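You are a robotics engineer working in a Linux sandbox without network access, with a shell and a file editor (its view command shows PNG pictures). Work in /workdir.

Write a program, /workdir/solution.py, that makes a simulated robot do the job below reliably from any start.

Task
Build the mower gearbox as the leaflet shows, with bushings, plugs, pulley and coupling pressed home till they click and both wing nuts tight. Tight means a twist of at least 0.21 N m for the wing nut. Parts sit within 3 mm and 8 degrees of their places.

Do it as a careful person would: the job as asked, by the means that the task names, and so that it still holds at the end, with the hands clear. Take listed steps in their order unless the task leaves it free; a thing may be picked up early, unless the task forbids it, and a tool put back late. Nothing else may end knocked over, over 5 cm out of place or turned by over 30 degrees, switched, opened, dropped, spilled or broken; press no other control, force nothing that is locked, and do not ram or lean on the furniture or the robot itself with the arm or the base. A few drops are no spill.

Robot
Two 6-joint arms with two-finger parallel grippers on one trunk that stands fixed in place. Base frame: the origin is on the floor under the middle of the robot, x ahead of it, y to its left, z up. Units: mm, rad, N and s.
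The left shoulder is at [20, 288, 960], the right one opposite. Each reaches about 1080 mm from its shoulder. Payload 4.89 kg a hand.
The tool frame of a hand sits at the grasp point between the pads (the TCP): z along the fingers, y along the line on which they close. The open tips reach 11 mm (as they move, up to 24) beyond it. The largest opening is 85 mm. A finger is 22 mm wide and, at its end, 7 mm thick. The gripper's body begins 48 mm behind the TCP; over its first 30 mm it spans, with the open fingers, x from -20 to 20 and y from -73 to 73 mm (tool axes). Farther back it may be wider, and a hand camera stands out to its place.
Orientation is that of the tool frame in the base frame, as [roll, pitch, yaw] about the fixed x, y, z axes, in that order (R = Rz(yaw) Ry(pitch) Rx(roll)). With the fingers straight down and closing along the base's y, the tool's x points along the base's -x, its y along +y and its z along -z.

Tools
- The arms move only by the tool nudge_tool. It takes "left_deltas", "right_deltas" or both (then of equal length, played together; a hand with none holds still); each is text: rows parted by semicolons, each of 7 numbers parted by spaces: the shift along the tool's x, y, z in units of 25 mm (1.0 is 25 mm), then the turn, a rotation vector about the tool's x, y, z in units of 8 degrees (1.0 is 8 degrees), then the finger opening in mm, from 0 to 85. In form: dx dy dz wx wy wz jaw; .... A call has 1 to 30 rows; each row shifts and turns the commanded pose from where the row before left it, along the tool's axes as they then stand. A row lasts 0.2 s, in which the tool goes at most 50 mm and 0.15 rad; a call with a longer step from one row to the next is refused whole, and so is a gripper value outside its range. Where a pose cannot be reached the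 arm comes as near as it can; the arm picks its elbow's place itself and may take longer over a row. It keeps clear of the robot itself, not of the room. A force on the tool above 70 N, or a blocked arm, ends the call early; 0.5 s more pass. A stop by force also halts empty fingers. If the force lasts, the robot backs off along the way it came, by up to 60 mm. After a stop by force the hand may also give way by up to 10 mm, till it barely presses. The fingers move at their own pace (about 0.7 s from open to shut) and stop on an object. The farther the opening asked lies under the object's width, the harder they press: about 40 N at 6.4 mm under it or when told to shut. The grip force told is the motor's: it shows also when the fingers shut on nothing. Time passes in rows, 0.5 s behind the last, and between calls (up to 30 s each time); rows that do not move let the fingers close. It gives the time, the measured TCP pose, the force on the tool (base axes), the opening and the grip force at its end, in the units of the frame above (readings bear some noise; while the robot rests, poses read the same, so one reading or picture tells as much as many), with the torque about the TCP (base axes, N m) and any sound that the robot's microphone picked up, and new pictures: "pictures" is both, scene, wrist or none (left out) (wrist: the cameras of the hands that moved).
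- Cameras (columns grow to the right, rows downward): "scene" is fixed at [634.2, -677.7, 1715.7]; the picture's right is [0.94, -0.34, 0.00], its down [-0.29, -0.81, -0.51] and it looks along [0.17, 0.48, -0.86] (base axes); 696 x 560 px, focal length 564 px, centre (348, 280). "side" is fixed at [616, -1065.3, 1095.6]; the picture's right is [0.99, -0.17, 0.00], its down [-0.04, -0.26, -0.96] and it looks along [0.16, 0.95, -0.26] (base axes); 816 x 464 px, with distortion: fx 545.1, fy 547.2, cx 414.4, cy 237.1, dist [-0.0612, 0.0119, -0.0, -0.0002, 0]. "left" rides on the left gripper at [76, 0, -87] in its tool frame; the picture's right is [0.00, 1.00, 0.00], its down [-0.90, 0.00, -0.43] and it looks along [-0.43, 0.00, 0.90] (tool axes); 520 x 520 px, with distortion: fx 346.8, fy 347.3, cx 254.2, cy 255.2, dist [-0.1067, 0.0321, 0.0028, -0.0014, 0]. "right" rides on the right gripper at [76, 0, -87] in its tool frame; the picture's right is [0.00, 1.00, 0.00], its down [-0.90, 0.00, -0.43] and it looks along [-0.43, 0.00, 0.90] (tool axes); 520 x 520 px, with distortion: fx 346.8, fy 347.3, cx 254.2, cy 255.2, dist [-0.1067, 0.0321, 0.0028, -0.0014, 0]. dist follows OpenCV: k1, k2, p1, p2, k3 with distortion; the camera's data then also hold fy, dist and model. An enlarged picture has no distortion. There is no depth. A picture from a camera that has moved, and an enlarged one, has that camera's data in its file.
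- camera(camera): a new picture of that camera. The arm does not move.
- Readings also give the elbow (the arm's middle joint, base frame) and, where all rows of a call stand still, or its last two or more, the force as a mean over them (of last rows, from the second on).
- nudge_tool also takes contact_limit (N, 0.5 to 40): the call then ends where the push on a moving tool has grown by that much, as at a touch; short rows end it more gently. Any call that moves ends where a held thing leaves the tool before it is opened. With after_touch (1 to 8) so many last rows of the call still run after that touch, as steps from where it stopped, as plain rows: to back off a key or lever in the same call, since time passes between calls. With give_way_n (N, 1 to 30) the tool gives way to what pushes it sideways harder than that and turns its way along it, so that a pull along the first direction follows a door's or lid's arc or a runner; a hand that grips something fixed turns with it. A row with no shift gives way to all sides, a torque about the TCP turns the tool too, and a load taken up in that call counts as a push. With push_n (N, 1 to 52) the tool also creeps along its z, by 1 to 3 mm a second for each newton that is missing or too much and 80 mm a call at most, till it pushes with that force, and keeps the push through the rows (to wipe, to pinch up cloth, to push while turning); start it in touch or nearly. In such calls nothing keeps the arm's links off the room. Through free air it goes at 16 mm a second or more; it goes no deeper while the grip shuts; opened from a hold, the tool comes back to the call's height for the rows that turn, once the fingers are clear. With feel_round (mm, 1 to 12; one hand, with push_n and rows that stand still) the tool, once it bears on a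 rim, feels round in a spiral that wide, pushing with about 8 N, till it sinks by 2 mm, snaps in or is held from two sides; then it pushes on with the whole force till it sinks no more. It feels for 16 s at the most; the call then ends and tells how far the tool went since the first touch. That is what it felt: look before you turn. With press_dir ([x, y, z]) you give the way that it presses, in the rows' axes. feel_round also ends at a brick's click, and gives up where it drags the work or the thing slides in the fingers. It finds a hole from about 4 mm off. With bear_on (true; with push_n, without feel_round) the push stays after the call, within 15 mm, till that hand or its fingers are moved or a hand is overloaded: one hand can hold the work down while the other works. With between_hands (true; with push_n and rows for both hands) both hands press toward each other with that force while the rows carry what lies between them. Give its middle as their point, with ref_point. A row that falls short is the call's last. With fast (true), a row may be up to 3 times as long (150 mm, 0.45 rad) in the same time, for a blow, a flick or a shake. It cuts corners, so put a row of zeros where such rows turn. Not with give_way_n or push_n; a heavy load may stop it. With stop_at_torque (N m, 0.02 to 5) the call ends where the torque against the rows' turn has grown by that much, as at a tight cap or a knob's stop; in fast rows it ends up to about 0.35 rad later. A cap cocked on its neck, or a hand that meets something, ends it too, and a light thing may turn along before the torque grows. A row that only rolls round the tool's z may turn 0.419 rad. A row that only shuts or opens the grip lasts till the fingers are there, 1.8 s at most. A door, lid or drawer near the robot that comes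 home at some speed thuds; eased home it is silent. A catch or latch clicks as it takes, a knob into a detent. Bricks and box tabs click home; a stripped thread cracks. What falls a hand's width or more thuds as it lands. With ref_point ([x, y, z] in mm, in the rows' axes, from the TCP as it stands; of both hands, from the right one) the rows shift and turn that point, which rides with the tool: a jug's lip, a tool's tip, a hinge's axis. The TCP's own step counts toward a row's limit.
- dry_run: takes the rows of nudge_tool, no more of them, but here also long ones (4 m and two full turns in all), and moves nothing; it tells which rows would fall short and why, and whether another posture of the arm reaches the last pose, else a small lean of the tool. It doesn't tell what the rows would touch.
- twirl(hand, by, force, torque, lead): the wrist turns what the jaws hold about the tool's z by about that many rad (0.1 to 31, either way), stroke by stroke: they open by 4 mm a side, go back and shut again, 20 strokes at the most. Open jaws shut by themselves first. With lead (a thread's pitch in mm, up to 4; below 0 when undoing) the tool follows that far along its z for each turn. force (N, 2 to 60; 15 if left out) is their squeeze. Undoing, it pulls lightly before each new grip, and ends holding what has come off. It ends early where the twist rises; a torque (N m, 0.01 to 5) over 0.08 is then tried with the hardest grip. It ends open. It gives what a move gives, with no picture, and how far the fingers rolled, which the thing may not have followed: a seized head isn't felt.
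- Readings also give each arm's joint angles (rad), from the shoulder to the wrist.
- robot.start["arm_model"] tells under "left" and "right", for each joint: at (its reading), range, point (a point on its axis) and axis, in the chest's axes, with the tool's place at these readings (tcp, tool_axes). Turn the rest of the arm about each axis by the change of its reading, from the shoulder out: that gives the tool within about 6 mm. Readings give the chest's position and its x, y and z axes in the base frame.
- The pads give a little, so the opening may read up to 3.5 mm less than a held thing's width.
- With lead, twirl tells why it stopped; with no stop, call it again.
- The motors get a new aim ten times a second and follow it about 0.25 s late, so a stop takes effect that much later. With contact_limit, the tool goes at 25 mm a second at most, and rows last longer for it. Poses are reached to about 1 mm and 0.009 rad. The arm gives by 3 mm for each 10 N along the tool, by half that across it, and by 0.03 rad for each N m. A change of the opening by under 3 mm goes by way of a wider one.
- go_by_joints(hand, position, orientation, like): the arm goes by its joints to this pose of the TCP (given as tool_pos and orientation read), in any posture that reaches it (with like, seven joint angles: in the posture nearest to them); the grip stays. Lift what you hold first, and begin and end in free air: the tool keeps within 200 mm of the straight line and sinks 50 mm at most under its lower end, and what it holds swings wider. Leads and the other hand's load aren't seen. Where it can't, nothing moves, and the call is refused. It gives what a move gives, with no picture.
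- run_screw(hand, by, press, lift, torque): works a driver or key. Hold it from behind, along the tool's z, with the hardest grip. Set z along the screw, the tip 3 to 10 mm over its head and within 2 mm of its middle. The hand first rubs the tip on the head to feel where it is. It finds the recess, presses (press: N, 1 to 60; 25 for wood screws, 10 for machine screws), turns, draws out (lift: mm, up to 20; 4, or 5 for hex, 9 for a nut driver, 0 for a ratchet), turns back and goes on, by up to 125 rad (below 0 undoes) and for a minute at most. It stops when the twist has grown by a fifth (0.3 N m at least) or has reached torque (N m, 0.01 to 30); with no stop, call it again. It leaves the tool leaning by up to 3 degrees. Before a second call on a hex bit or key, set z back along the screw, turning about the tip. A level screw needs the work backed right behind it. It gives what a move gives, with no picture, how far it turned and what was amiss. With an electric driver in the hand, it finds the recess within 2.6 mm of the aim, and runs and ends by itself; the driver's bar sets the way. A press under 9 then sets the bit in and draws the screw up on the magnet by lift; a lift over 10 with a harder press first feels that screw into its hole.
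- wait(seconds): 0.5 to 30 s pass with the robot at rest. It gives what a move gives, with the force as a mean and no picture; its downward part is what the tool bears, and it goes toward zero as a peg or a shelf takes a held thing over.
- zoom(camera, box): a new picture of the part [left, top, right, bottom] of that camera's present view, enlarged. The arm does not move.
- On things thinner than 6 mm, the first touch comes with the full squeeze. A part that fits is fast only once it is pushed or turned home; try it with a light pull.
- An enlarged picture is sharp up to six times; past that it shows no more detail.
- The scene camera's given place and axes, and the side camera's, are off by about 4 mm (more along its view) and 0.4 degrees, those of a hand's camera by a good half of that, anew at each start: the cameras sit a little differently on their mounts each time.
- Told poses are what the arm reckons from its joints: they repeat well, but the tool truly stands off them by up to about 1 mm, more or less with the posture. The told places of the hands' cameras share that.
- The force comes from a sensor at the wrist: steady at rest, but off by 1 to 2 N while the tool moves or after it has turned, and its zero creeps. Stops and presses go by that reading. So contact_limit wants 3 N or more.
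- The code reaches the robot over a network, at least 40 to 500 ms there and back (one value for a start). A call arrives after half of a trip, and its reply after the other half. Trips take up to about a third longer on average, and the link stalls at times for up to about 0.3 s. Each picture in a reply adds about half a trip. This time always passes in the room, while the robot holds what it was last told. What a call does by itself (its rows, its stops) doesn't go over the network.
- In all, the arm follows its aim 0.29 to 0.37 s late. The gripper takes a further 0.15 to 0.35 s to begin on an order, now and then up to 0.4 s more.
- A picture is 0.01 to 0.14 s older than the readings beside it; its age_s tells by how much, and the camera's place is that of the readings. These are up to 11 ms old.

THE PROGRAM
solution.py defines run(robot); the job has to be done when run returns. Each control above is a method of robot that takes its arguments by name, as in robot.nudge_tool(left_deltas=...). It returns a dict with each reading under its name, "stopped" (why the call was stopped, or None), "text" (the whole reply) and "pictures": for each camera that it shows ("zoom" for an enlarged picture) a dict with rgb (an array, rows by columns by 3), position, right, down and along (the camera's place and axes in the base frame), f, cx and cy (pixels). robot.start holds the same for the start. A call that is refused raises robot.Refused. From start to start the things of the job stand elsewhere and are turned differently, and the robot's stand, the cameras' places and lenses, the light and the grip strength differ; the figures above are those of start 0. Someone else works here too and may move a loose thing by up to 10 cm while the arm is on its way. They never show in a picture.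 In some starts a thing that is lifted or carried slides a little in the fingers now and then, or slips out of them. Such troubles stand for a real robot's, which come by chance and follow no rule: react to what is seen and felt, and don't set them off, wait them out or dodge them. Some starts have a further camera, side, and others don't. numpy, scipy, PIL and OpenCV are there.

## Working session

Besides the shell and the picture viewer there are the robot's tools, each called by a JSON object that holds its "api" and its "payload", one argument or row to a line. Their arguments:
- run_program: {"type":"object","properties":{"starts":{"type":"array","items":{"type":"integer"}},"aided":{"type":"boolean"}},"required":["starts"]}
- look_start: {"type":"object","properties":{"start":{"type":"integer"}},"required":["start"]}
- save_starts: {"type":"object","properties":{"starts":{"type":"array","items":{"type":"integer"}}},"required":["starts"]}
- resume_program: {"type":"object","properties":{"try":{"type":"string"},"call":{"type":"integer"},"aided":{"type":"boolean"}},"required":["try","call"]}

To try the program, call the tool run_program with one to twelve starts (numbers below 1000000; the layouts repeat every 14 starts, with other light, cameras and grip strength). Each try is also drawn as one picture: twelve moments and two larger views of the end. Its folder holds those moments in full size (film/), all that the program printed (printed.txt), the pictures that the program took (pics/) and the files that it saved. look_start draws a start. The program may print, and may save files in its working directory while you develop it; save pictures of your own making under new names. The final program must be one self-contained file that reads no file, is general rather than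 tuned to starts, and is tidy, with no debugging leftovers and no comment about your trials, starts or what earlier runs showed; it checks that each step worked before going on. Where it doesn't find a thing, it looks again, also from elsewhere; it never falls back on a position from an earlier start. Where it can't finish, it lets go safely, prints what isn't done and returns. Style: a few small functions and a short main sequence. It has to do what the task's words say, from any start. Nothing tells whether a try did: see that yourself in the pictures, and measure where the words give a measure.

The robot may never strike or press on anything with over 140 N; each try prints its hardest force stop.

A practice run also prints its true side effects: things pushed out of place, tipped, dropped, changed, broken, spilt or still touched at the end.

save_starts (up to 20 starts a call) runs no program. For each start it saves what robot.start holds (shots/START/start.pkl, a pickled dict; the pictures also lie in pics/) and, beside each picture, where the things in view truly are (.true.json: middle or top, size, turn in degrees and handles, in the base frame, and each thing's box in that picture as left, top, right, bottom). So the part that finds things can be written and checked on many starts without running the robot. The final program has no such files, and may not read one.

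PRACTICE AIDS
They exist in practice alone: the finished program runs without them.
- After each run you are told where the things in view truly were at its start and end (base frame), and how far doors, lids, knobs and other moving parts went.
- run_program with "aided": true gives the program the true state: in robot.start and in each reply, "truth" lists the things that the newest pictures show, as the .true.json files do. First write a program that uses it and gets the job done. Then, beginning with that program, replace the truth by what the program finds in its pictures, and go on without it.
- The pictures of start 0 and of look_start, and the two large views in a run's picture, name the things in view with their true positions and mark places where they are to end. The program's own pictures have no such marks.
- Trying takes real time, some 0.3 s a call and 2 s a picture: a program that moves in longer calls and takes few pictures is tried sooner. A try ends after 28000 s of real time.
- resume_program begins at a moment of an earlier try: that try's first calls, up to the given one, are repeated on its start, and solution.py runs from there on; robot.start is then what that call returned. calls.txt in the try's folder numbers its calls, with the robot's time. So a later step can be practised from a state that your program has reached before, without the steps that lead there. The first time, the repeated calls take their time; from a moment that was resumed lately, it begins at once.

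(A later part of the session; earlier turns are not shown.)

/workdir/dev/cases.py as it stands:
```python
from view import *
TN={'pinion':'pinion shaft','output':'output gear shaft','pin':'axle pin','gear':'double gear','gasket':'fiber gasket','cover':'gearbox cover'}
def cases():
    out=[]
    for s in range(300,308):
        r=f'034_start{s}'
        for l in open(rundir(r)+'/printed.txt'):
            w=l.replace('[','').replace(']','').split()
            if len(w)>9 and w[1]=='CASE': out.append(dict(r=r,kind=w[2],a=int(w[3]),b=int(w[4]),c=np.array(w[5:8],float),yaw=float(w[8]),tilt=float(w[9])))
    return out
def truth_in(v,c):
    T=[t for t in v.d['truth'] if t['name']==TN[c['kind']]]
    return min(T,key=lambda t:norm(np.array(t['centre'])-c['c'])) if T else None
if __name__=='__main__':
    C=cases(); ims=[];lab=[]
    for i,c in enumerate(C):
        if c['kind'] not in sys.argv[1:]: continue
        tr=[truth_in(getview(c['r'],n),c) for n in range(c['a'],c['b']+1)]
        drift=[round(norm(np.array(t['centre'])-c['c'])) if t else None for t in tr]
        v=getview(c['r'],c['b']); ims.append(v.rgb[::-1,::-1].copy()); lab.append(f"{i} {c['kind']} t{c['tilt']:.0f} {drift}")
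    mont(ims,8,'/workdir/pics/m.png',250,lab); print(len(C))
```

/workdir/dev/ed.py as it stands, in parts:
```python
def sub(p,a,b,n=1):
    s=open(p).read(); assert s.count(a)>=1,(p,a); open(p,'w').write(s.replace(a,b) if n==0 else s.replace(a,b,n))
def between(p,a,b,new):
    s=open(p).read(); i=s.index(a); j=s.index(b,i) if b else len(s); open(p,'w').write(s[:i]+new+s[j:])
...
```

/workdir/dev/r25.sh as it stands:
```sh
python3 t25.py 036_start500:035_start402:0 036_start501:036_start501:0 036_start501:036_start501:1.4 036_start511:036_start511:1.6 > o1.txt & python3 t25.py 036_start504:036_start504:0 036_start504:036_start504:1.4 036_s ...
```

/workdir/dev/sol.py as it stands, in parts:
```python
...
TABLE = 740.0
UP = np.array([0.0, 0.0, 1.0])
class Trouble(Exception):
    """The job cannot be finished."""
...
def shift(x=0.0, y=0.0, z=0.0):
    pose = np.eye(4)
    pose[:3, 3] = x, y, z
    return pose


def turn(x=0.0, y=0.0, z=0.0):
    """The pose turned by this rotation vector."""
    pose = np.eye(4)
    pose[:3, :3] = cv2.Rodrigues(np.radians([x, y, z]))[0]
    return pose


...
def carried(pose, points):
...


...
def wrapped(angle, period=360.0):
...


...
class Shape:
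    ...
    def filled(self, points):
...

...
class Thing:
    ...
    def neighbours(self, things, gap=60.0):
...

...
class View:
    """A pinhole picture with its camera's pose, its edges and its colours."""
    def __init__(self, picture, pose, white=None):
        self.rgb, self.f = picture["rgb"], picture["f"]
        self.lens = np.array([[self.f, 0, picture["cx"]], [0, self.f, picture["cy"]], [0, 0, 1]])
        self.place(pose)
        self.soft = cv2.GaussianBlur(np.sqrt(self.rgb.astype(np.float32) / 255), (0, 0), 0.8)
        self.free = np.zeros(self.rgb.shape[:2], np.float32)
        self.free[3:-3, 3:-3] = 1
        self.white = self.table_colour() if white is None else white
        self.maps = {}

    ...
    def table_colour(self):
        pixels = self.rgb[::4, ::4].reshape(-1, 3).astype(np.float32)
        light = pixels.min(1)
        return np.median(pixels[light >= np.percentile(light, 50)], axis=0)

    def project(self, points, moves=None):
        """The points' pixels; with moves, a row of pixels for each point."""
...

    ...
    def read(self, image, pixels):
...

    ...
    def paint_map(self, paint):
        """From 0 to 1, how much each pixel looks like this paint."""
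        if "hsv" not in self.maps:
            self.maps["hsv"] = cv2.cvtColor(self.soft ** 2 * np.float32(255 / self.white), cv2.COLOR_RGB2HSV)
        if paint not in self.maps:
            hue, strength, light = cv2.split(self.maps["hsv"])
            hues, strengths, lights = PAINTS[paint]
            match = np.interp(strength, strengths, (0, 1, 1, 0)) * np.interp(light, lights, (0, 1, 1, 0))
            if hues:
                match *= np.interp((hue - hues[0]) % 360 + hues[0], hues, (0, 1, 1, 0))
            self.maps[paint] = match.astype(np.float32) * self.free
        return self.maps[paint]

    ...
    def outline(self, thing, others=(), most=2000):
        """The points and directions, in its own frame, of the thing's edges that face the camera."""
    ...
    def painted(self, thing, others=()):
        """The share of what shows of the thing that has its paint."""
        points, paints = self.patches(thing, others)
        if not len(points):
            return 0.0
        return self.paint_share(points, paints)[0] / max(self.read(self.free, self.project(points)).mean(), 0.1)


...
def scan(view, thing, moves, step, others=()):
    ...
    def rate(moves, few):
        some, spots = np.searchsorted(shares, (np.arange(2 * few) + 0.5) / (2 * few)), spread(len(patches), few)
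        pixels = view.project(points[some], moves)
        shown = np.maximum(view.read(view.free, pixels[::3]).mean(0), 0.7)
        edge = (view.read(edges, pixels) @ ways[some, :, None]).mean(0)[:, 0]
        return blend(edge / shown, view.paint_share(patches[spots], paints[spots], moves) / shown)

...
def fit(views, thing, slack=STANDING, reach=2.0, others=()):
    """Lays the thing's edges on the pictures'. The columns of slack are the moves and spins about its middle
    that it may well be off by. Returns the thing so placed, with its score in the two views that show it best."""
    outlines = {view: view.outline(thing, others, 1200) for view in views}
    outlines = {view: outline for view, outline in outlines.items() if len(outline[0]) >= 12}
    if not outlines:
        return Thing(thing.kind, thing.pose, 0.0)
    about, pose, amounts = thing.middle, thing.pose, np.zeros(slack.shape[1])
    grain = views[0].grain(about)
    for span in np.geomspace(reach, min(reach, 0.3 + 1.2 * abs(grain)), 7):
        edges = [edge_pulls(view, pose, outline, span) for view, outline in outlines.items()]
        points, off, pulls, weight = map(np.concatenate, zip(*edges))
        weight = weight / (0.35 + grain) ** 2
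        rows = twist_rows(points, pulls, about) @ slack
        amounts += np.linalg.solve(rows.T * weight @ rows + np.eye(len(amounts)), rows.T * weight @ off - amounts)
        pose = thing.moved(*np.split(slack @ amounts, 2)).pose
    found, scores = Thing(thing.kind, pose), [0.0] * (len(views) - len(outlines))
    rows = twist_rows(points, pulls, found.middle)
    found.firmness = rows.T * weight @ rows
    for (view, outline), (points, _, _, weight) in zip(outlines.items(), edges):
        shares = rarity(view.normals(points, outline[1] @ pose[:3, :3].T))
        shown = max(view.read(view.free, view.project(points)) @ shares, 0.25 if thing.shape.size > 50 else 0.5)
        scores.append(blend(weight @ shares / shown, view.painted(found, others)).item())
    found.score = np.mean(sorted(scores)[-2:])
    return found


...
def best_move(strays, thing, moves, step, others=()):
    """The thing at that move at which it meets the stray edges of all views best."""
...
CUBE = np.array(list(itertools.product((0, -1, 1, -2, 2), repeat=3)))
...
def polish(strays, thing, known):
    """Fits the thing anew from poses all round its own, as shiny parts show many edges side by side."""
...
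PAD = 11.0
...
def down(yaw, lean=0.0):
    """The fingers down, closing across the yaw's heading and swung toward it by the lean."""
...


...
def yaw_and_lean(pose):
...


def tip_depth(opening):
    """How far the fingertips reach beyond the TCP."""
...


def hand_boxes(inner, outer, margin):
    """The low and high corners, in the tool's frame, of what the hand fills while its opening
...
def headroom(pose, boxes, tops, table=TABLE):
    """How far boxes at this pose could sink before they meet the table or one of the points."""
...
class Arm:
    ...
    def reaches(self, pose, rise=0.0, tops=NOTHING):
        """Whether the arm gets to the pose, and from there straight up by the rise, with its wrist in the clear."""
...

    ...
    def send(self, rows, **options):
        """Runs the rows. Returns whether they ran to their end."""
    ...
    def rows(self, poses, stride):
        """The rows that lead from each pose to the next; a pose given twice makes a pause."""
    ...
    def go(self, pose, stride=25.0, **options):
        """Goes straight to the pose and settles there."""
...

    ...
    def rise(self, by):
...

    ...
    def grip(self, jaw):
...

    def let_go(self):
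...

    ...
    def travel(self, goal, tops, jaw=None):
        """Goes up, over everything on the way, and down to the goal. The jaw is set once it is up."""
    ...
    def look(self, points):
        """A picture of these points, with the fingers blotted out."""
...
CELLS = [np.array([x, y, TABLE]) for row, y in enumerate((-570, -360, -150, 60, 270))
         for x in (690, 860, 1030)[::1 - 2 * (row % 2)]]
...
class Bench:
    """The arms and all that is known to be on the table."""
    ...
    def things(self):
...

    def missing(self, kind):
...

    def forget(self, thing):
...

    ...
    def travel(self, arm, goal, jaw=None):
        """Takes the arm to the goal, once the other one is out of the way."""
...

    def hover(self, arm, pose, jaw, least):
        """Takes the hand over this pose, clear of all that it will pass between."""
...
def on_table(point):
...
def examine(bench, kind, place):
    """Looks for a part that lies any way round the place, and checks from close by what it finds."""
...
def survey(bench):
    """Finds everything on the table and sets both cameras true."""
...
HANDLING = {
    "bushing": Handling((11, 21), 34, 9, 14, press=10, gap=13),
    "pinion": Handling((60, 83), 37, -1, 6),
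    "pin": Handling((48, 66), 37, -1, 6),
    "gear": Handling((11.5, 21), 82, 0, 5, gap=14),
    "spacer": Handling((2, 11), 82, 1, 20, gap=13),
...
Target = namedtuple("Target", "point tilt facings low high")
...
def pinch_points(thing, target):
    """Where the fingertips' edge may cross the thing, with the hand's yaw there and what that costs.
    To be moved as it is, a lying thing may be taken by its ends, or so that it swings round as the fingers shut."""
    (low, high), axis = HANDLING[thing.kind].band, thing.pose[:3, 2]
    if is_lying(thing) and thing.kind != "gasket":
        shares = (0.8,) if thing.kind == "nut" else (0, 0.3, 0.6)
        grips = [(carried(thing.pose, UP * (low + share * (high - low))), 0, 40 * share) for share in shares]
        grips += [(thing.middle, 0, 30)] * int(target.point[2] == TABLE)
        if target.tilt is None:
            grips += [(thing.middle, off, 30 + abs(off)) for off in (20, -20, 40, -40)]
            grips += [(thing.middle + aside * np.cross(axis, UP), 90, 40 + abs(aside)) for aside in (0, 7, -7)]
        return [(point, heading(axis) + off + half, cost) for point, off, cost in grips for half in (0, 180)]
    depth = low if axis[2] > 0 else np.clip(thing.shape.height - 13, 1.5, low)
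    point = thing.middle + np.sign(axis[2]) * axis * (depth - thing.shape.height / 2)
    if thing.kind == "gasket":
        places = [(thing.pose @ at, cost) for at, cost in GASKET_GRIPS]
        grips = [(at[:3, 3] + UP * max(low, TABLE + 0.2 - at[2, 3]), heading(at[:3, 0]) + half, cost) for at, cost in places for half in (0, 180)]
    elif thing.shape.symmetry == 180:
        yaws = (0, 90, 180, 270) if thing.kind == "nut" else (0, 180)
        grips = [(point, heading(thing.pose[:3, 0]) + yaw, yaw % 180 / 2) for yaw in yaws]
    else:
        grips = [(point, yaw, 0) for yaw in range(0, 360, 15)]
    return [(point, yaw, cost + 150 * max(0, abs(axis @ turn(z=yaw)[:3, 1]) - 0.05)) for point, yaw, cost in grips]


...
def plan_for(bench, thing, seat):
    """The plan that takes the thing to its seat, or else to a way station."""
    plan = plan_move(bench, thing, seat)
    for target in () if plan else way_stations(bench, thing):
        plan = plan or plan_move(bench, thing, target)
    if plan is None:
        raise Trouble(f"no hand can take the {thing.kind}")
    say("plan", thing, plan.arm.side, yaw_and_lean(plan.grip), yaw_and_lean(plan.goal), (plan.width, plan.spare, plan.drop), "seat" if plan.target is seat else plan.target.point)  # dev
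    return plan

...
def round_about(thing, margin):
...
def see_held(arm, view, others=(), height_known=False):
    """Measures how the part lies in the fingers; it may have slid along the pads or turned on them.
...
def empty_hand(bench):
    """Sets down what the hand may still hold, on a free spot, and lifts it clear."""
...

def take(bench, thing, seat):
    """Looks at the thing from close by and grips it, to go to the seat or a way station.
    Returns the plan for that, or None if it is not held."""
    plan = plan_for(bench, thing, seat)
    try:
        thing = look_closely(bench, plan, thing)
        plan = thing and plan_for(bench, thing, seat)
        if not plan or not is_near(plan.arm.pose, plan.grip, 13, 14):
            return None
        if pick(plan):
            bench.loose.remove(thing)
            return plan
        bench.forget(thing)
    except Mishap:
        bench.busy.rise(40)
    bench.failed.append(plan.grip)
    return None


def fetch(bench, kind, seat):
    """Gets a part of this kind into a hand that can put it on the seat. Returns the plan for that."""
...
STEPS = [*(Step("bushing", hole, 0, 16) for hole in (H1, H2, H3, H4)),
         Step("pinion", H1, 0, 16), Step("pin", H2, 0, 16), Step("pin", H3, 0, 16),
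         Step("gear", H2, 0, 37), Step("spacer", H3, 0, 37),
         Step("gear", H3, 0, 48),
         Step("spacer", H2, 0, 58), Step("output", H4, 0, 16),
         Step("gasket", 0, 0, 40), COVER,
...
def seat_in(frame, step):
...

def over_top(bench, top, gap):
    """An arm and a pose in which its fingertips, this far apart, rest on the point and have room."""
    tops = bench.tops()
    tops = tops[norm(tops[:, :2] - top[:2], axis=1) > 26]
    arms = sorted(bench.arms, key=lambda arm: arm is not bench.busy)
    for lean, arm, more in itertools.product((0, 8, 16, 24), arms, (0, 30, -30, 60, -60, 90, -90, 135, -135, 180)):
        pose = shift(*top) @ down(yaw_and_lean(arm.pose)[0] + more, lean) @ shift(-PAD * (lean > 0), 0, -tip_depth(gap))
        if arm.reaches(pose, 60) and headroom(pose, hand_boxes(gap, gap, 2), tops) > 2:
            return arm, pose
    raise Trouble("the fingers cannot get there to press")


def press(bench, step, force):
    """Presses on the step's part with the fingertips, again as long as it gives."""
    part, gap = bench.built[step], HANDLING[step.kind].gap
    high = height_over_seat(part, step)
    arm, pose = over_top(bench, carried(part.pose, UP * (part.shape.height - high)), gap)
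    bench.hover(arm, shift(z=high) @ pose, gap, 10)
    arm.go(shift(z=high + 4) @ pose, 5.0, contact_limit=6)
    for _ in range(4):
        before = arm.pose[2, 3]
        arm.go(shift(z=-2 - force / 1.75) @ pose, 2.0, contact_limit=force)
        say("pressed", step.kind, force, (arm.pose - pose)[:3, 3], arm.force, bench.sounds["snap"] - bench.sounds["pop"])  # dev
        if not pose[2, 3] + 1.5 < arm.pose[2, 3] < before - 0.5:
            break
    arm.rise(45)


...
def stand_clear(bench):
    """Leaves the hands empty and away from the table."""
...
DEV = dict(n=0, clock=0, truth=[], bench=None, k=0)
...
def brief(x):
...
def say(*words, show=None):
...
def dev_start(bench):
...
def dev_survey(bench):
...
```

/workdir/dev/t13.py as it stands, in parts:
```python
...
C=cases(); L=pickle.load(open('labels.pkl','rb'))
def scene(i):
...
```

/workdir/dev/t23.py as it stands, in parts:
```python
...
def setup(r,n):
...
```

```bash
cd /workdir/dev; export OMP_NUM_THREADS=1 OPENBLAS_NUM_THREADS=1; cat ed.py; python3 - <<'EOF'
from ed import *
sub(V,'''        self.white = self.table_colour() if white is None else white
''','''        self.burnt = cv2.erode(np.float32(self.rgb.min(2) > 243), np.ones((3, 3)))
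        self.white = self.table_colour() if white is None else white
''')
sub(V,'''        return np.median(pixels[light >= np.percentile(light, 50)], axis=0)
''','''        return np.median(pixels[light >= np.percentile(light, 50)], axis=0) * (1 + 0.7 * self.burnt.mean())

    @functools.cached_property
    def telling(self):
        """Where the picture can tell something: it is neither blotted out nor burnt out by the light."""
        return self.free * (1 - 0.85 * self.burnt)
''')
sub(V,"self.maps[paint] = match.astype(np.float32) * self.free","self.maps[paint] = match.astype(np.float32) * self.telling")
sub(V,"max(self.read(self.free, self.project(points)).mean(), 0.1)","max(self.read(self.telling, self.project(points)).mean(), 0.1)")
sub(V,"shown = np.maximum(view.read(view.free, pixels[::3]).mean(0), 0.7)","shown = np.maximum(view.read(view.telling, pixels[::3]).mean(0), 0.7)")
sub(V,"shown = max(view.read(view.free, view.project(points)) @ shares","shown = max(view.read(view.telling, view.project(points)) @ shares")
EOF
cat src/[0-9]*.py > sol.py; sh r25.sh
```

```text
def sub(p,a,b,n=1):
    s=open(p).read(); assert s.count(a)>=1,(p,a); open(p,'w').write(s.replace(a,b) if n==0 else s.replace(a,b,n))
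def between(p,a,b,new):
    s=open(p).read(); i=s.index(a); j=s.index(b,i) if b else len(s); open(p,'w').write(s[:i]+new+s[j:])
H='src/00_head.py'; V='src/20_vision.py'; F='src/25_fallen.py'; A='src/30_arm.py'; B='src/40_bench.py'; P='src/50_plan.py'; W='src/60_work.py'; S='src/10_shapes.py'; D='src/90_dev.py'
036_start500:035_start402:0 bush 0.40/0.22 pini 0.43/0.24 gear 0.24/0.17 spac 9.00/0.15 outp 0.50/0.18 nut 0.43/0.42 plug 9.00/0.17 pull 0.68/0.25 coup 0.63/0.24
036_start501:036_start501:0 bush 0.71/0.21 pini 0.54/0.42 gear 0.55/0.12 spac 0.55/0.10 outp 0.58/0.14 nut 0.47/0.20 plug 9.00/0.16 pull 0.75/0.18 coup 0.66/0.16
036_start501:036_start501:1.4 bush 0.63/0.26 pini 0.44/0.26 gear 0.38/0.31 spac 0.34/0.14 outp 0.55/0.15 nut 0.42/0.24 plug 9.00/0.17 pull 0.75/0.26 coup 0.44/0.16
036_start511:036_start511:1.6 bush 0.43/0.27 pini 0.33/0.24 gear 0.29/0.18 spac 0.37/0.15 outp 0.54/0.17 nut 0.47/0.35 plug 0.69/0.15 pull 0.72/0.18 coup 0.46/0.21
036_start504:036_start504:0 bush 0.67/0.27 pini 9.00/0.40 gear 0.51/0.08 spac 0.58/0.13 outp 0.56/0.14 nut 0.53/0.20 plug 0.74/0.21 pull 0.70/0.20 coup 0.59/0.13
036_start504:036_start504:1.4 bush 0.45/0.25 pini 9.00/0.34 gear 0.35/0.18 spac 0.51/0.13 outp 0.56/0.17 nut 0.54/0.31 plug 0.56/0.18 pull 0.70/0.22 coup 0.53/0.20
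036_start508:036_start508:1.4 bush 0.32/0.30 pini 0.43/0.22 gear 0.27/0.16 spac 0.26/0.14 outp 0.54/0.17 nut 0.49/0.28 plug 9.00/0.16 pull 0.68/0.23 coup 0.41/0.15
036_start507:036_start507:0 bush 0.69/0.22 pini 0.60/0.45 gear 0.55/0.15 spac 0.57/0.15 outp 0.57/0.09 nut 0.47/0.21 plug 9.00/0.16 pull 0.83/0.14 coup 0.58/0.12
```

```bash
cd /workdir/dev; export OMP_NUM_THREADS=1 OPENBLAS_NUM_THREADS=1; python3 - <<'EOF'
from ed import *
sub(V,'''            if hues:
                match *= np.interp((hue - hues[0]) % 360 + hues[0], hues, (0, 1, 1, 0))
''','''            if hues:
                off = wrapped(hue - np.mean(hues)) * np.where(self.rgb.max(2) > 243, 0.5, 1)  # too much light shifts hues
                match *= np.interp(off + np.mean(hues), hues, (0, 1, 1, 0))
''')
EOF
cat src/[0-9]*.py > sol.py; sh r25.sh
```

```text
036_start500:035_start402:0 bush 0.44/0.28 pini 0.43/0.24 gear 0.24/0.17 spac 9.00/0.15 outp 0.50/0.18 nut 0.43/0.43 plug 9.00/0.20 pull 0.68/0.25 coup 0.64/0.24
036_start501:036_start501:0 bush 0.71/0.21 pini 0.54/0.42 gear 0.55/0.12 spac 0.55/0.10 outp 0.58/0.14 nut 0.47/0.20 plug 9.00/0.17 pull 0.75/0.18 coup 0.66/0.16
036_start501:036_start501:1.4 bush 0.65/0.28 pini 0.44/0.26 gear 0.38/0.31 spac 0.34/0.14 outp 0.55/0.15 nut 0.42/0.24 plug 9.00/0.18 pull 0.75/0.26 coup 0.46/0.17
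036_start511:036_start511:1.6 bush 0.47/0.33 pini 0.33/0.24 gear 0.29/0.18 spac 0.37/0.15 outp 0.54/0.17 nut 0.48/0.35 plug 0.77/0.20 pull 0.72/0.18 coup 0.49/0.22
036_start504:036_start504:0 bush 0.67/0.29 pini 9.00/0.40 gear 0.51/0.08 spac 0.58/0.13 outp 0.56/0.14 nut 0.53/0.20 plug 0.74/0.21 pull 0.70/0.20 coup 0.59/0.16
036_start504:036_start504:1.4 bush 0.58/0.30 pini 9.00/0.34 gear 0.35/0.18 spac 0.51/0.13 outp 0.56/0.17 nut 0.54/0.31 plug 0.72/0.23 pull 0.70/0.22 coup 0.55/0.22
036_start508:036_start508:1.4 bush 0.32/0.30 pini 0.43/0.22 gear 0.27/0.16 spac 0.26/0.14 outp 0.54/0.17 nut 0.49/0.28 plug 9.00/0.16 pull 0.68/0.23 coup 0.44/0.17
036_start507:036_start507:0 bush 0.69/0.22 pini 0.60/0.45 gear 0.55/0.15 spac 0.57/0.15 outp 0.57/0.09 nut 0.47/0.21 plug 9.00/0.16 pull 0.83/0.14 coup 0.58/0.15
```

```bash
cd /workdir/dev; cat t18.py; cat t21.py; cat inject.py
```

```text
from t13 import *
import sol
from multiprocessing import Pool
class Bn:
    def __init__(s,known): s.things=known; s.ghosts=[]; s.loose=[]; s.fixed=[]; s.built={}; s.last_seen={}
    def missing(s,k): return True
def work(i):
    if L[i] is None: return
    V,close,known,cell,T=scene(i); k=T.kind
    t0=time.process_time(); out=[]
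    sets=[V,[close]+V[1:]]
    sol.look_round=lambda b,kind,p,d,r:[Strays(v,kind,known,p) for v in sets.pop(0)]
    e=lambda g:'(%.2f %.2f %.2f: %.1fmm %.0fdeg)'%(*g.parts,norm(g.middle-T.middle),axerr(g,T))
    sol.say=lambda *a,**k: out.append(e(k['show'][1])) if k.get('show') else None
    b=Bn(known); examine(b,k,cell); F=b.loose
    print(i,k,'t%.0f'%tilt(T.pose),*out,'%.0fs'%(time.process_time()-t0),'BAD' if not F or norm(F[0].middle-T.middle)>3 or axerr(F[0],T)>6 else '',flush=True)
if __name__=='__main__':
    Pool(2).map(work,[i for i,c in enumerate(C) if c['kind'] in sys.argv[1:] or str(i) in sys.argv[1:]],1)
# planner on the labelled fallen cases
from t13 import *
import sol
sol.say=lambda *a,**k:None
st=pickle.load(open('../shots/0/start.pkl','rb'))
class R: start=st
from multiprocessing import Pool
def work(i):
    if L[i] is None: return
    c=C[i]; v=getview(c['r'],c['a']); th=Thing(c["kind"],L[i]); th=th.moved(UP*max(0,TABLE-th.points()[:,2].min())); kind=th.kind
    step=[s for s in STEPS if s.kind==kind][-1]; how=HANDLING[kind]
    b=Bench(R); b.fixtures={t.kind:t for t in v.fixed}; b.loose=v.loose+[th]; t0=time.process_time()
    seat=seat_in(b.fixtures['base'],step); facings = heading(seat[:3, 0]) + np.array([0, 180]) if kind in ("gasket", "cover") else None
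    T=Target(seat[:3,3],0,facings,how.low,how.high); txt=''; t=tilt(th.pose); m=th.middle
    for hop in range(4):
        try: p=plan_for(b,th,T)
        except Trouble: txt+='FAIL'; break
        txt+='%.0f>%.0f%s w%.0f'%(yaw_and_lean(p.grip)[1],yaw_and_lean(p.goal)[1],'!'*int(p.spare<5),p.width)
        if p.target is T: txt+=' d%.0f'%p.drop; break
        b.loose.remove(th); th=Thing(kind,p.goal@inv(p.grip)@p.part.pose); b.loose.append(th); txt+=' t%.0f/'%tilt(th.pose)
    print(i,kind,'t%.0f'%t,np.round(m),txt,'%.0fs'%(time.process_time()-t0),flush=True)
if __name__=='__main__':
    Pool(2).map(work,[i for i,c in enumerate(C) if len(sys.argv)==1 or c['kind'] in sys.argv[1:] or str(i) in sys.argv[1:]],1)


# ---- practice only: let go of the load somewhere on the way, to exercise the recovery
RNG = np.random.default_rng(int(abs(time.time() * 1000) % 1e9) + __import__("os").getpid())
plain_send, plain_install, RATE = Arm.send, install, 0.3


def dropping_send(self, rows, **options):
    if self.held and DEV.get("drop") and len(rows) > 8 and not options:
        DEV["drop"] = False
        k = int(len(rows) * RNG.uniform(0.1, 0.85))
        say("DROP", self.held.kind, k, len(rows))
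        rows = [list(r) for r in rows[:k + 3]] + [[0] * 7 for _ in range(7)]
        for r in rows[k:k + 5]: r[6] = min(85, self.width + 14)
        held, self.held = self.held, None
        plain_send(self, rows)
        self.held = held
        return plain_send(self, [[0] * 7])
    return plain_send(self, rows, **options)


def install(bench, step):
    DEV["drop"] = RNG.random() < RATE * {"bushing": 0.5}.get(step.kind, 1)
    if DEV["drop"]: DEV["drops"] = DEV.get("drops", []) + [step.kind]
    plain_install(bench, step)


Arm.send = dropping_send
zoom replies have NO tool readings. ALWAYS smoke-test on 1 start before a 12-batch (each batch costs 13k+ tokens)
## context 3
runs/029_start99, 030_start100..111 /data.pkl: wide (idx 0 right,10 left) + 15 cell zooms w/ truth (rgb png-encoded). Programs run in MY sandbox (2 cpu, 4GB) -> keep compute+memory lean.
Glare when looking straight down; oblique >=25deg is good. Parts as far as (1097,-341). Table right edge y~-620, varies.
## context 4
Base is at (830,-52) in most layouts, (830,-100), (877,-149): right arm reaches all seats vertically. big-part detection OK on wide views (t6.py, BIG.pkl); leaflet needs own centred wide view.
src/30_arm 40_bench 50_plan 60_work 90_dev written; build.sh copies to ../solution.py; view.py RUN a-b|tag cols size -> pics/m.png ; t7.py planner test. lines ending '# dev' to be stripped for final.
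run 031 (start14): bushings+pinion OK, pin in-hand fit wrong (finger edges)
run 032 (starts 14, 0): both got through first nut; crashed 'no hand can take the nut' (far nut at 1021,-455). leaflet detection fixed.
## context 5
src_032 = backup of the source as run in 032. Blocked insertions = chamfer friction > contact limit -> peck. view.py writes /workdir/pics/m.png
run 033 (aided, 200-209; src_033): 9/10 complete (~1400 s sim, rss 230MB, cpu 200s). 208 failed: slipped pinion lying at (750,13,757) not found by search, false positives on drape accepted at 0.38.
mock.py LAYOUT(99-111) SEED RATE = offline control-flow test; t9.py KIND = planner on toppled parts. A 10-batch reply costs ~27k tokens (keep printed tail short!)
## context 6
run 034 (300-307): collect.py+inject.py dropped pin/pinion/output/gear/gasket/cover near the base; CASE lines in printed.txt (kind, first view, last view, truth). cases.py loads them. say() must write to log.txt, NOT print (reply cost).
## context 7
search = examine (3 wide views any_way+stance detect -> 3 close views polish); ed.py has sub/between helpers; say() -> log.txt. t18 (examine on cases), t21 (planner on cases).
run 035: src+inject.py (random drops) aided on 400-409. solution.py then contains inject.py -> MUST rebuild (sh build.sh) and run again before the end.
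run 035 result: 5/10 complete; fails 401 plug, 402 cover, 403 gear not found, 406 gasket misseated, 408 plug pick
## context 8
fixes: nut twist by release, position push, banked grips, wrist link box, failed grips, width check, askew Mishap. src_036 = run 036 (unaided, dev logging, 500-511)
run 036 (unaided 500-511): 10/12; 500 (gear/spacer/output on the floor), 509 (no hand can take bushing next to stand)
```

```bash
cd /workdir/dev; export OMP_NUM_THREADS=1 OPENBLAS_NUM_THREADS=1
python3 - <<'EOF'
from ed import *
between(F,"def best_match(","def polish(",'''def embedded(points, things):
    """Which of the points lie within the table or one of the things."""
    return np.any([points[:, 2] < TABLE] + [thing.shape.filled(carried(inv(thing.pose), points)) for thing in things], axis=0)


def best_match(strays, guesses, known):
    """The guess that, fitted to all the views, explains the most. It must rest on something and lie within nothing."""
    views, weighed = [stray.view for stray in strays], []
    for guess in guesses:
        others = guess.neighbours(known, 0)
        thing = fit(views, guess, np.diag([1.5, 1.5, 1.5, 3, 3, 3]), 2.0, others)
        points = thing.points()
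        floats = not any(embedded(points - drop * UP, others).any() for drop in (4, 8, 12))
        doubt = embedded(points + 2.5 * UP, others).mean() + 0.3 * floats
        thing.parts = thing.score, best_move(strays, thing, 0.5 * CUBE, 1.0, others).score, doubt  # dev
        thing.score = (thing.score + best_move(strays, thing, 0.5 * CUBE, 1.0, others).score) / 2 - doubt
        weighed.append(((thing.score - 0.25) * sum(len(view.outline(thing, others)[0]) for view in views), thing))
    DEV["weighed"] = weighed  # dev
    return max(weighed, key=lambda pair: pair[0])[1]


''')
EOF
cat src/[0-9]*.py > sol.py; python3 -c "
from t13 import *
print(Counter(c['kind'] for c in C))"; time python3 t18.py pin pinion gear
```

```text
Counter({'pin': 16, 'gear': 16, 'output': 8, 'pinion': 8, 'gasket': 8, 'cover': 8})
18 pin t31 (0.46 0.44 0.44: 32.5mm 22deg) 18s BAD
33 pin t30 (0.46 0.50 0.50: 36.9mm 14deg) 16s BAD
Still running in the background as job /tmp/bash_jobs.1000/c40118c7193b (pid 10092).
```

```bash
cat /tmp/bash_jobs.1000/c40118c7193b/stdout /tmp/bash_jobs.1000/c40118c7193b/stderr | tail -30; ps aux --sort=-%cpu | head -5
```

```text
Counter({'pin': 16, 'gear': 16, 'output': 8, 'pinion': 8, 'gasket': 8, 'cover': 8})
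18 pin t31 (0.46 0.44 0.44: 32.5mm 22deg) 18s BAD
33 pin t30 (0.46 0.50 0.50: 36.9mm 14deg) 16s BAD
USER       PID %CPU %MEM    VSZ   RSS TTY      STAT START   TIME COMMAND
agent    10124 50.0  0.1   7112  4228 ?        R    19:07   0:00 ps aux --sort=-%cpu
```

```bash
kill -- -$(cat /tmp/bash_jobs.1000/c40118c7193b/pid); cd /workdir/dev; export OMP_NUM_THREADS=1 OPENBLAS_NUM_THREADS=1; sed -i "s/e=lambda g:'(%.2f %.2f %.2f: %.1fmm %.0fdeg)'%(\*g.parts,/e=lambda g:'(%.2f %.2f: %.1fmm %.0fdeg)'%(g.score,getattr(g,'parts',[0]*3)[2],/" t18.py; cat t13.py | head -30; python3 - <<'EOF'
from t13 import *
for i in (18,33):
    V,close,known,cell,T=scene(i); print(i,brief(T),T.pose[:3,2],[brief(k) for k in known if norm(k.middle-T.middle)<120], C[i]['r'],C[i]['a'])
EOF
```

```text
from cases import *
import time,cProfile,pstats
C=cases(); L=pickle.load(open('labels.pkl','rb'))
def scene(i):
    c=C[i]; V=[getview(c['r'],n) for n in range(c['a'],c['b']+1)]
    known=V[0].fixed+V[0].loose
    for j in range(i):
        if C[j]['r']==c['r'] and L[j] is not None:
            t=truth_in(V[0],C[j])
            if t is None or norm(np.array(t['centre'])-C[j]['c'])<3: known.append(Thing(C[j]['kind'],L[j]))
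    v=V[0]; d=v.pose[:3,:3]@np.linalg.solve(v.lens,[260,260,1]); cell=v.eye+d*(TABLE-v.eye[2])/d[2]
    return V[:-1],V[-1],known,cell,Thing(c['kind'],L[i])
def axerr(a,b):
    d=a.pose[:3,2]@b.pose[:3,2]
    if a.shape.two_way or a.kind=='gasket': d=abs(d)
    return np.degrees(np.arccos(np.clip(d,-1,1)))
if __name__=='__main__':
    V,close,known,cell,T=scene(35)
    M=grid(135,3).reshape(-1,3)
    p=cProfile.Profile(); p.enable()
    for k in range(100): scan(V[0],T.moved(spin=UP*k),M,3)
    p.disable(); pstats.Stats(p).sort_stats('cumtime').print_stats(14)
    # the cover's inside
    V,close,known,cell,T=scene(55)
    for u in ((298,250),): pass
    for d in (28,29,30,31,32):
        import sol
        s=Shape(SHAPES['cover'].solids+[Solid(None,ring(31.5,1.5*PITCH),-1,d)],3.0,180); SHAPES['c2']=s
        print(d,fit([close]+V,Thing('c2',T.pose),np.diag([.7,.7,.7,1,1,3]),2).score)
18 pin(829.9 -76.9 758.0 y88 t31 s1.00) [0.01 0.51 0.86] ['base(830.3 -50.7 740.3 y-90 t0 s1.00)', 'bushing(728.4 -69.3 740.0 y1 t0 s1.00)'] 034_start302 48
33 pin(835.2 -73.8 757.6 y146 t30 s1.00) [-0.39  0.3   0.87] ['base(830.3 -50.4 740.4 y-90 t0 s1.00)'] 034_start304 43
```

```bash
cd /workdir/dev; export OMP_NUM_THREADS=1 OPENBLAS_NUM_THREADS=1; mkdir -p /tmp/t18 && cp *.py labels.pkl /tmp/t18/ && cd /tmp/t18 && (nohup python3 t18.py pinion output gasket > /workdir/dev/o18.txt 2>&1 &) ; cd /workdir/dev; python3 view.py 036_start509 42,45,46,47 4 400
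```

```text
(no output)
```

View /workdir/pics/m.png

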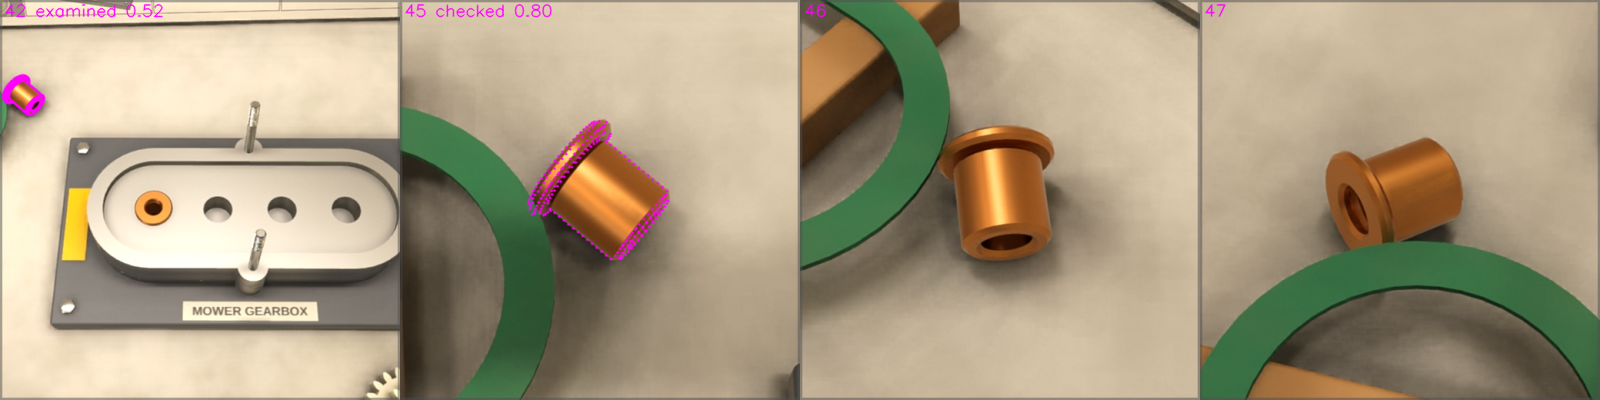

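```bash
cd /workdir/dev; export OMP_NUM_THREADS=1 OPENBLAS_NUM_THREADS=1; python3 - <<'EOF'
from ed import *
sub(P,'''        shares = (0.8,) if thing.kind == "nut" else (0, 0.3, 0.6)
        grips = [(carried(thing.pose, UP * (low + share * (high - low))), 0, 40 * share) for share in shares]
        grips += [(thing.middle, 0, 30)] * int(target.point[2] == TABLE)
        if target.tilt is None:
''','''        grips = [(carried(thing.pose, UP * (low + share * (high - low))), 0, 40 * share) for share in (0, 0.3, 0.6)]
        grips += [(thing.middle, 0, 30)] * int(target.point[2] == TABLE)
        if thing.kind == "nut":  # one wing tip lies on the table, and the pads must get down to it
            grips = [(np.r_[carried(thing.pose, UP * 13)[:2], thing.points()[:, 2].min() + 0.3], 0, 0)]
        if target.tilt is None:
''')
sub(P,'''    """The plan that takes the thing to its seat, or else to a way station."""''','''    """The plan that takes the thing to its seat, or else to a way station, or None."""''')
sub(P,'''    if plan is None:
        raise Trouble(f"no hand can take the {thing.kind}")
    say("plan", thing, plan''','''    plan and say("plan", thing, plan''')
between(W,"def over_top(","def press(","")
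sub(W,'''def take(bench, thing, seat):''','''def over_top(bench, top, gap, tops):
    """An arm and a pose in which its fingertips, this far apart, rest on the point and have room."""
    arms = sorted(bench.arms, key=lambda arm: arm is not bench.busy)
    for lean, arm, more in itertools.product(range(0, 50, 8), arms, (0, 30, -30, 60, -60, 90, -90, 135, -135, 180)):
        pose = shift(*top) @ down(yaw_and_lean(arm.pose)[0] + more, lean) @ shift(-PAD * (lean > 0), 0, -tip_depth(gap))
        if arm.reaches(pose, 60) and headroom(pose, hand_boxes(gap, gap, 2), tops) > 1.5:
            return arm, pose
    raise Trouble("the fingers find no room there")


def drag_clear(bench, thing):
    """Rolls or slides a part that no grip can take into the open, with the shut fingertips resting on it."""
    points, tops = thing.points(), bench.tops(thing)
    beside = cKDTree(tops[tops[:, 2] > points[:, 2].min() + 3, :2])

    def room(way):
        return sum(min(beside.query((points + far * way)[:, :2])[0].min(), 25) for far in (6, 15, 30)) - 3 * way[0]

    way = max((turn(z=angle)[:3, 0] for angle in range(0, 360, 15)), key=room)
    top = points[np.argmax(points[:, 2] - 0.2 * norm((points - thing.middle)[:, :2], axis=1))]
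    arm, pose = over_top(bench, top, 0, tops)
    bench.hover(arm, pose, 0, 15)
    arm.go(shift(z=-5) @ pose, 1.5, contact_limit=3)
    say("drag", thing, way, (arm.pose - pose)[:3, 3], yaw_and_lean(pose))  # dev
    pose = shift(z=-1.5) @ arm.pose
    arm.send(arm.rows([arm.pose, pose, shift(*30 * way) @ pose], 2.5), contact_limit=15)
    say("dragged", (arm.pose - pose)[:3, 3], arm.force)  # dev
    arm.rise(40)
    bench.forget(thing)


def take(bench, thing, seat):''')
sub(W,'''    plan = plan_for(bench, thing, seat)
    try:
        thing = look_closely''','''    plan = plan_for(bench, thing, seat)
    if plan is None:
        return drag_clear(bench, thing)
    try:
        thing = look_closely''')
sub(W,'''    arm, pose = over_top(bench, carried(part.pose, UP * (part.shape.height - high)), gap)
''','''    top, tops = carried(part.pose, UP * (part.shape.height - high)), bench.tops()
    arm, pose = over_top(bench, top, gap, tops[norm((tops - top)[:, :2], axis=1) > 26])
''')
EOF
cat > harness.py <<'EOF'


# ---- practice only: drop parts on purpose and get them back
RNG = np.random.default_rng(int(abs(time.time() * 1000) % 1e9) + __import__("os").getpid())
KINDS = ["nut", "bushing", "plug", "coupling", "nut", "pulley", "spacer", "bushing", "plug", "gear"]


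def run(robot):
    bench = Bench(robot)
    dev_start(bench); survey(bench); dev_survey(bench)
    results = []
    for kind in KINDS:
        say("CASE", kind)
        step = [s for s in STEPS if s.kind == kind][-1]; how = HANDLING[kind]
        seat = Target(seat_in(bench.fixtures["base"], step)[:3, 3], 0, None, how.low, how.high)
        aside, t0 = {}, DEV["clock"]
        try:
            plan = fetch(bench, kind, seat); arm = plan.arm
            aside = {"x%d" % k: t for k, t in enumerate(bench.loose) if t.kind == kind}
            bench.fixtures.update(aside); bench.loose = [t for t in bench.loose if t.kind != kind]
            base, tops = bench.fixtures["base"].middle, bench.tops()
            for _ in range(500):
                spot = np.r_[base[:2] + RNG.uniform(-1, 1, 2) * (130, 190), TABLE + RNG.uniform(45, 80)]
                pose = shift(*spot) @ down(RNG.uniform(-90, 90), RNG.choice([-1, 1]) * RNG.uniform(45, 65))
                off = np.abs(spot - base)
                if (off[0] > 50 or off[1] > 112) and arm.reaches(pose, 60, tops) and headroom(pose, hand_boxes(0, 70, 5), tops) > 20: break
            bench.travel(arm, pose); part = arm.load; arm.let_go(); arm.rise(60)
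            bench.ghosts.clear(); bench.last_seen[kind] = part.middle; say("DROP", part); t0 = DEV["clock"]
            plan = fetch(bench, kind, seat); arm = plan.arm
            bench.travel(arm, shift(z=60) @ plan.goal)
            ok = see_held(arm, arm.look(round_about(arm.load, 10)))
            results.append("%s %s %.0fs" % (kind, "ok" if ok else "UNSEEN", DEV["clock"] - t0))
            empty_hand(bench)
        except Lost as lost:
            results.append("%s slipped" % kind); bench.last_seen[kind] = lost.part.middle
        except Trouble as trouble:
            results.append("%s FAILED (%s)" % (kind, trouble))
            with contextlib.suppress(Trouble): empty_hand(bench)
        say("RESULT", results[-1])
        for k, t in aside.items(): bench.loose.append(bench.fixtures.pop(k))
    print("; ".join(results))
    with contextlib.suppress(Trouble, robot.Refused):
        stand_clear(bench)


def search(bench, kind):
    say("search", kind, bench.last_seen.get(kind))
    near = on_table(bench.last_seen.get(kind, CELLS[4]))
    for place in [near] + sorted(CELLS, key=lambda cell: norm(cell - near))[:4]:
        examine(bench, kind, place)
        if not bench.missing(kind):
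            return
EOF
cat src/[0-9]*.py > sol.py; cat > t26.py <<'EOF'
from t23 import *
b,th,T=setup('036_start509',47); print(plan_for(b,th,T))
class Stop(Exception): pass
def hv(arm,pose,j,l): print(arm.side,pose[:3,3],yaw_and_lean(pose),sys._getframe(1).f_locals['way']); raise Stop
b.hover=hv
try: drag_clear(b,th)
except Stop: pass
for n in (128,135,142):
    b,th,T=setup('036_start503',n); p=plan_for(b,th,T); tips=p.grip@shift(z=tip_depth(p.width))
    print(yaw_and_lean(p.grip),yaw_and_lean(p.goal),p.width,p.drop,p.target is T,[carried(inv(th.pose)@tips,np.array([x,0,0.])) for x in (-11,11)],carried(tips,np.array([[-11,0,0.],[11,0,0]]))[:,2])
EOF
python3 t26.py; cat o18.txt
```

```text
None
left [943.54 116.46 789.13] [-0.09  8.  ] [ 0.26 -0.97  0.  ]
[-244.91  -35.  ] [ 0.   52.13] 31.705447596015915 6.976551833263804 True [array([ 2.02, -7.32, 14.26]), array([-1.57,  5.69, -3.11])] [740.1  752.72]
[-19.35  -0.  ] [ 0. -0.] 31.75809159761198 0.5000000000000455 False [array([ 1.71, -6.52,  1.78]), array([ 1.88, -7.19, 23.77])] [740.3 740.3]
[-153.56  -40.  ] [-15.    48.59] 31.705668283437035 8.451250537321982 True [array([ 1.92, -6.98, 14.35]), array([-1.94,  7.05, -2.15])] [740.1  754.24]
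2 output t38 (0.55 0.00: 0.2mm 0deg) (0.55 0.00: 0.2mm 0deg) 53s 
6 gasket t25 (0.61 0.00: 0.5mm 0deg) (0.61 0.00: 0.3mm 0deg) 87s 
10 output t62 (0.44 0.08: 0.2mm 0deg) (0.48 0.00: 1.3mm 0deg) 45s 
```

```bash
cd /workdir/dev; cat src/[0-9]*.py harness.py > ../solution.py
```

```text
(no output)
```

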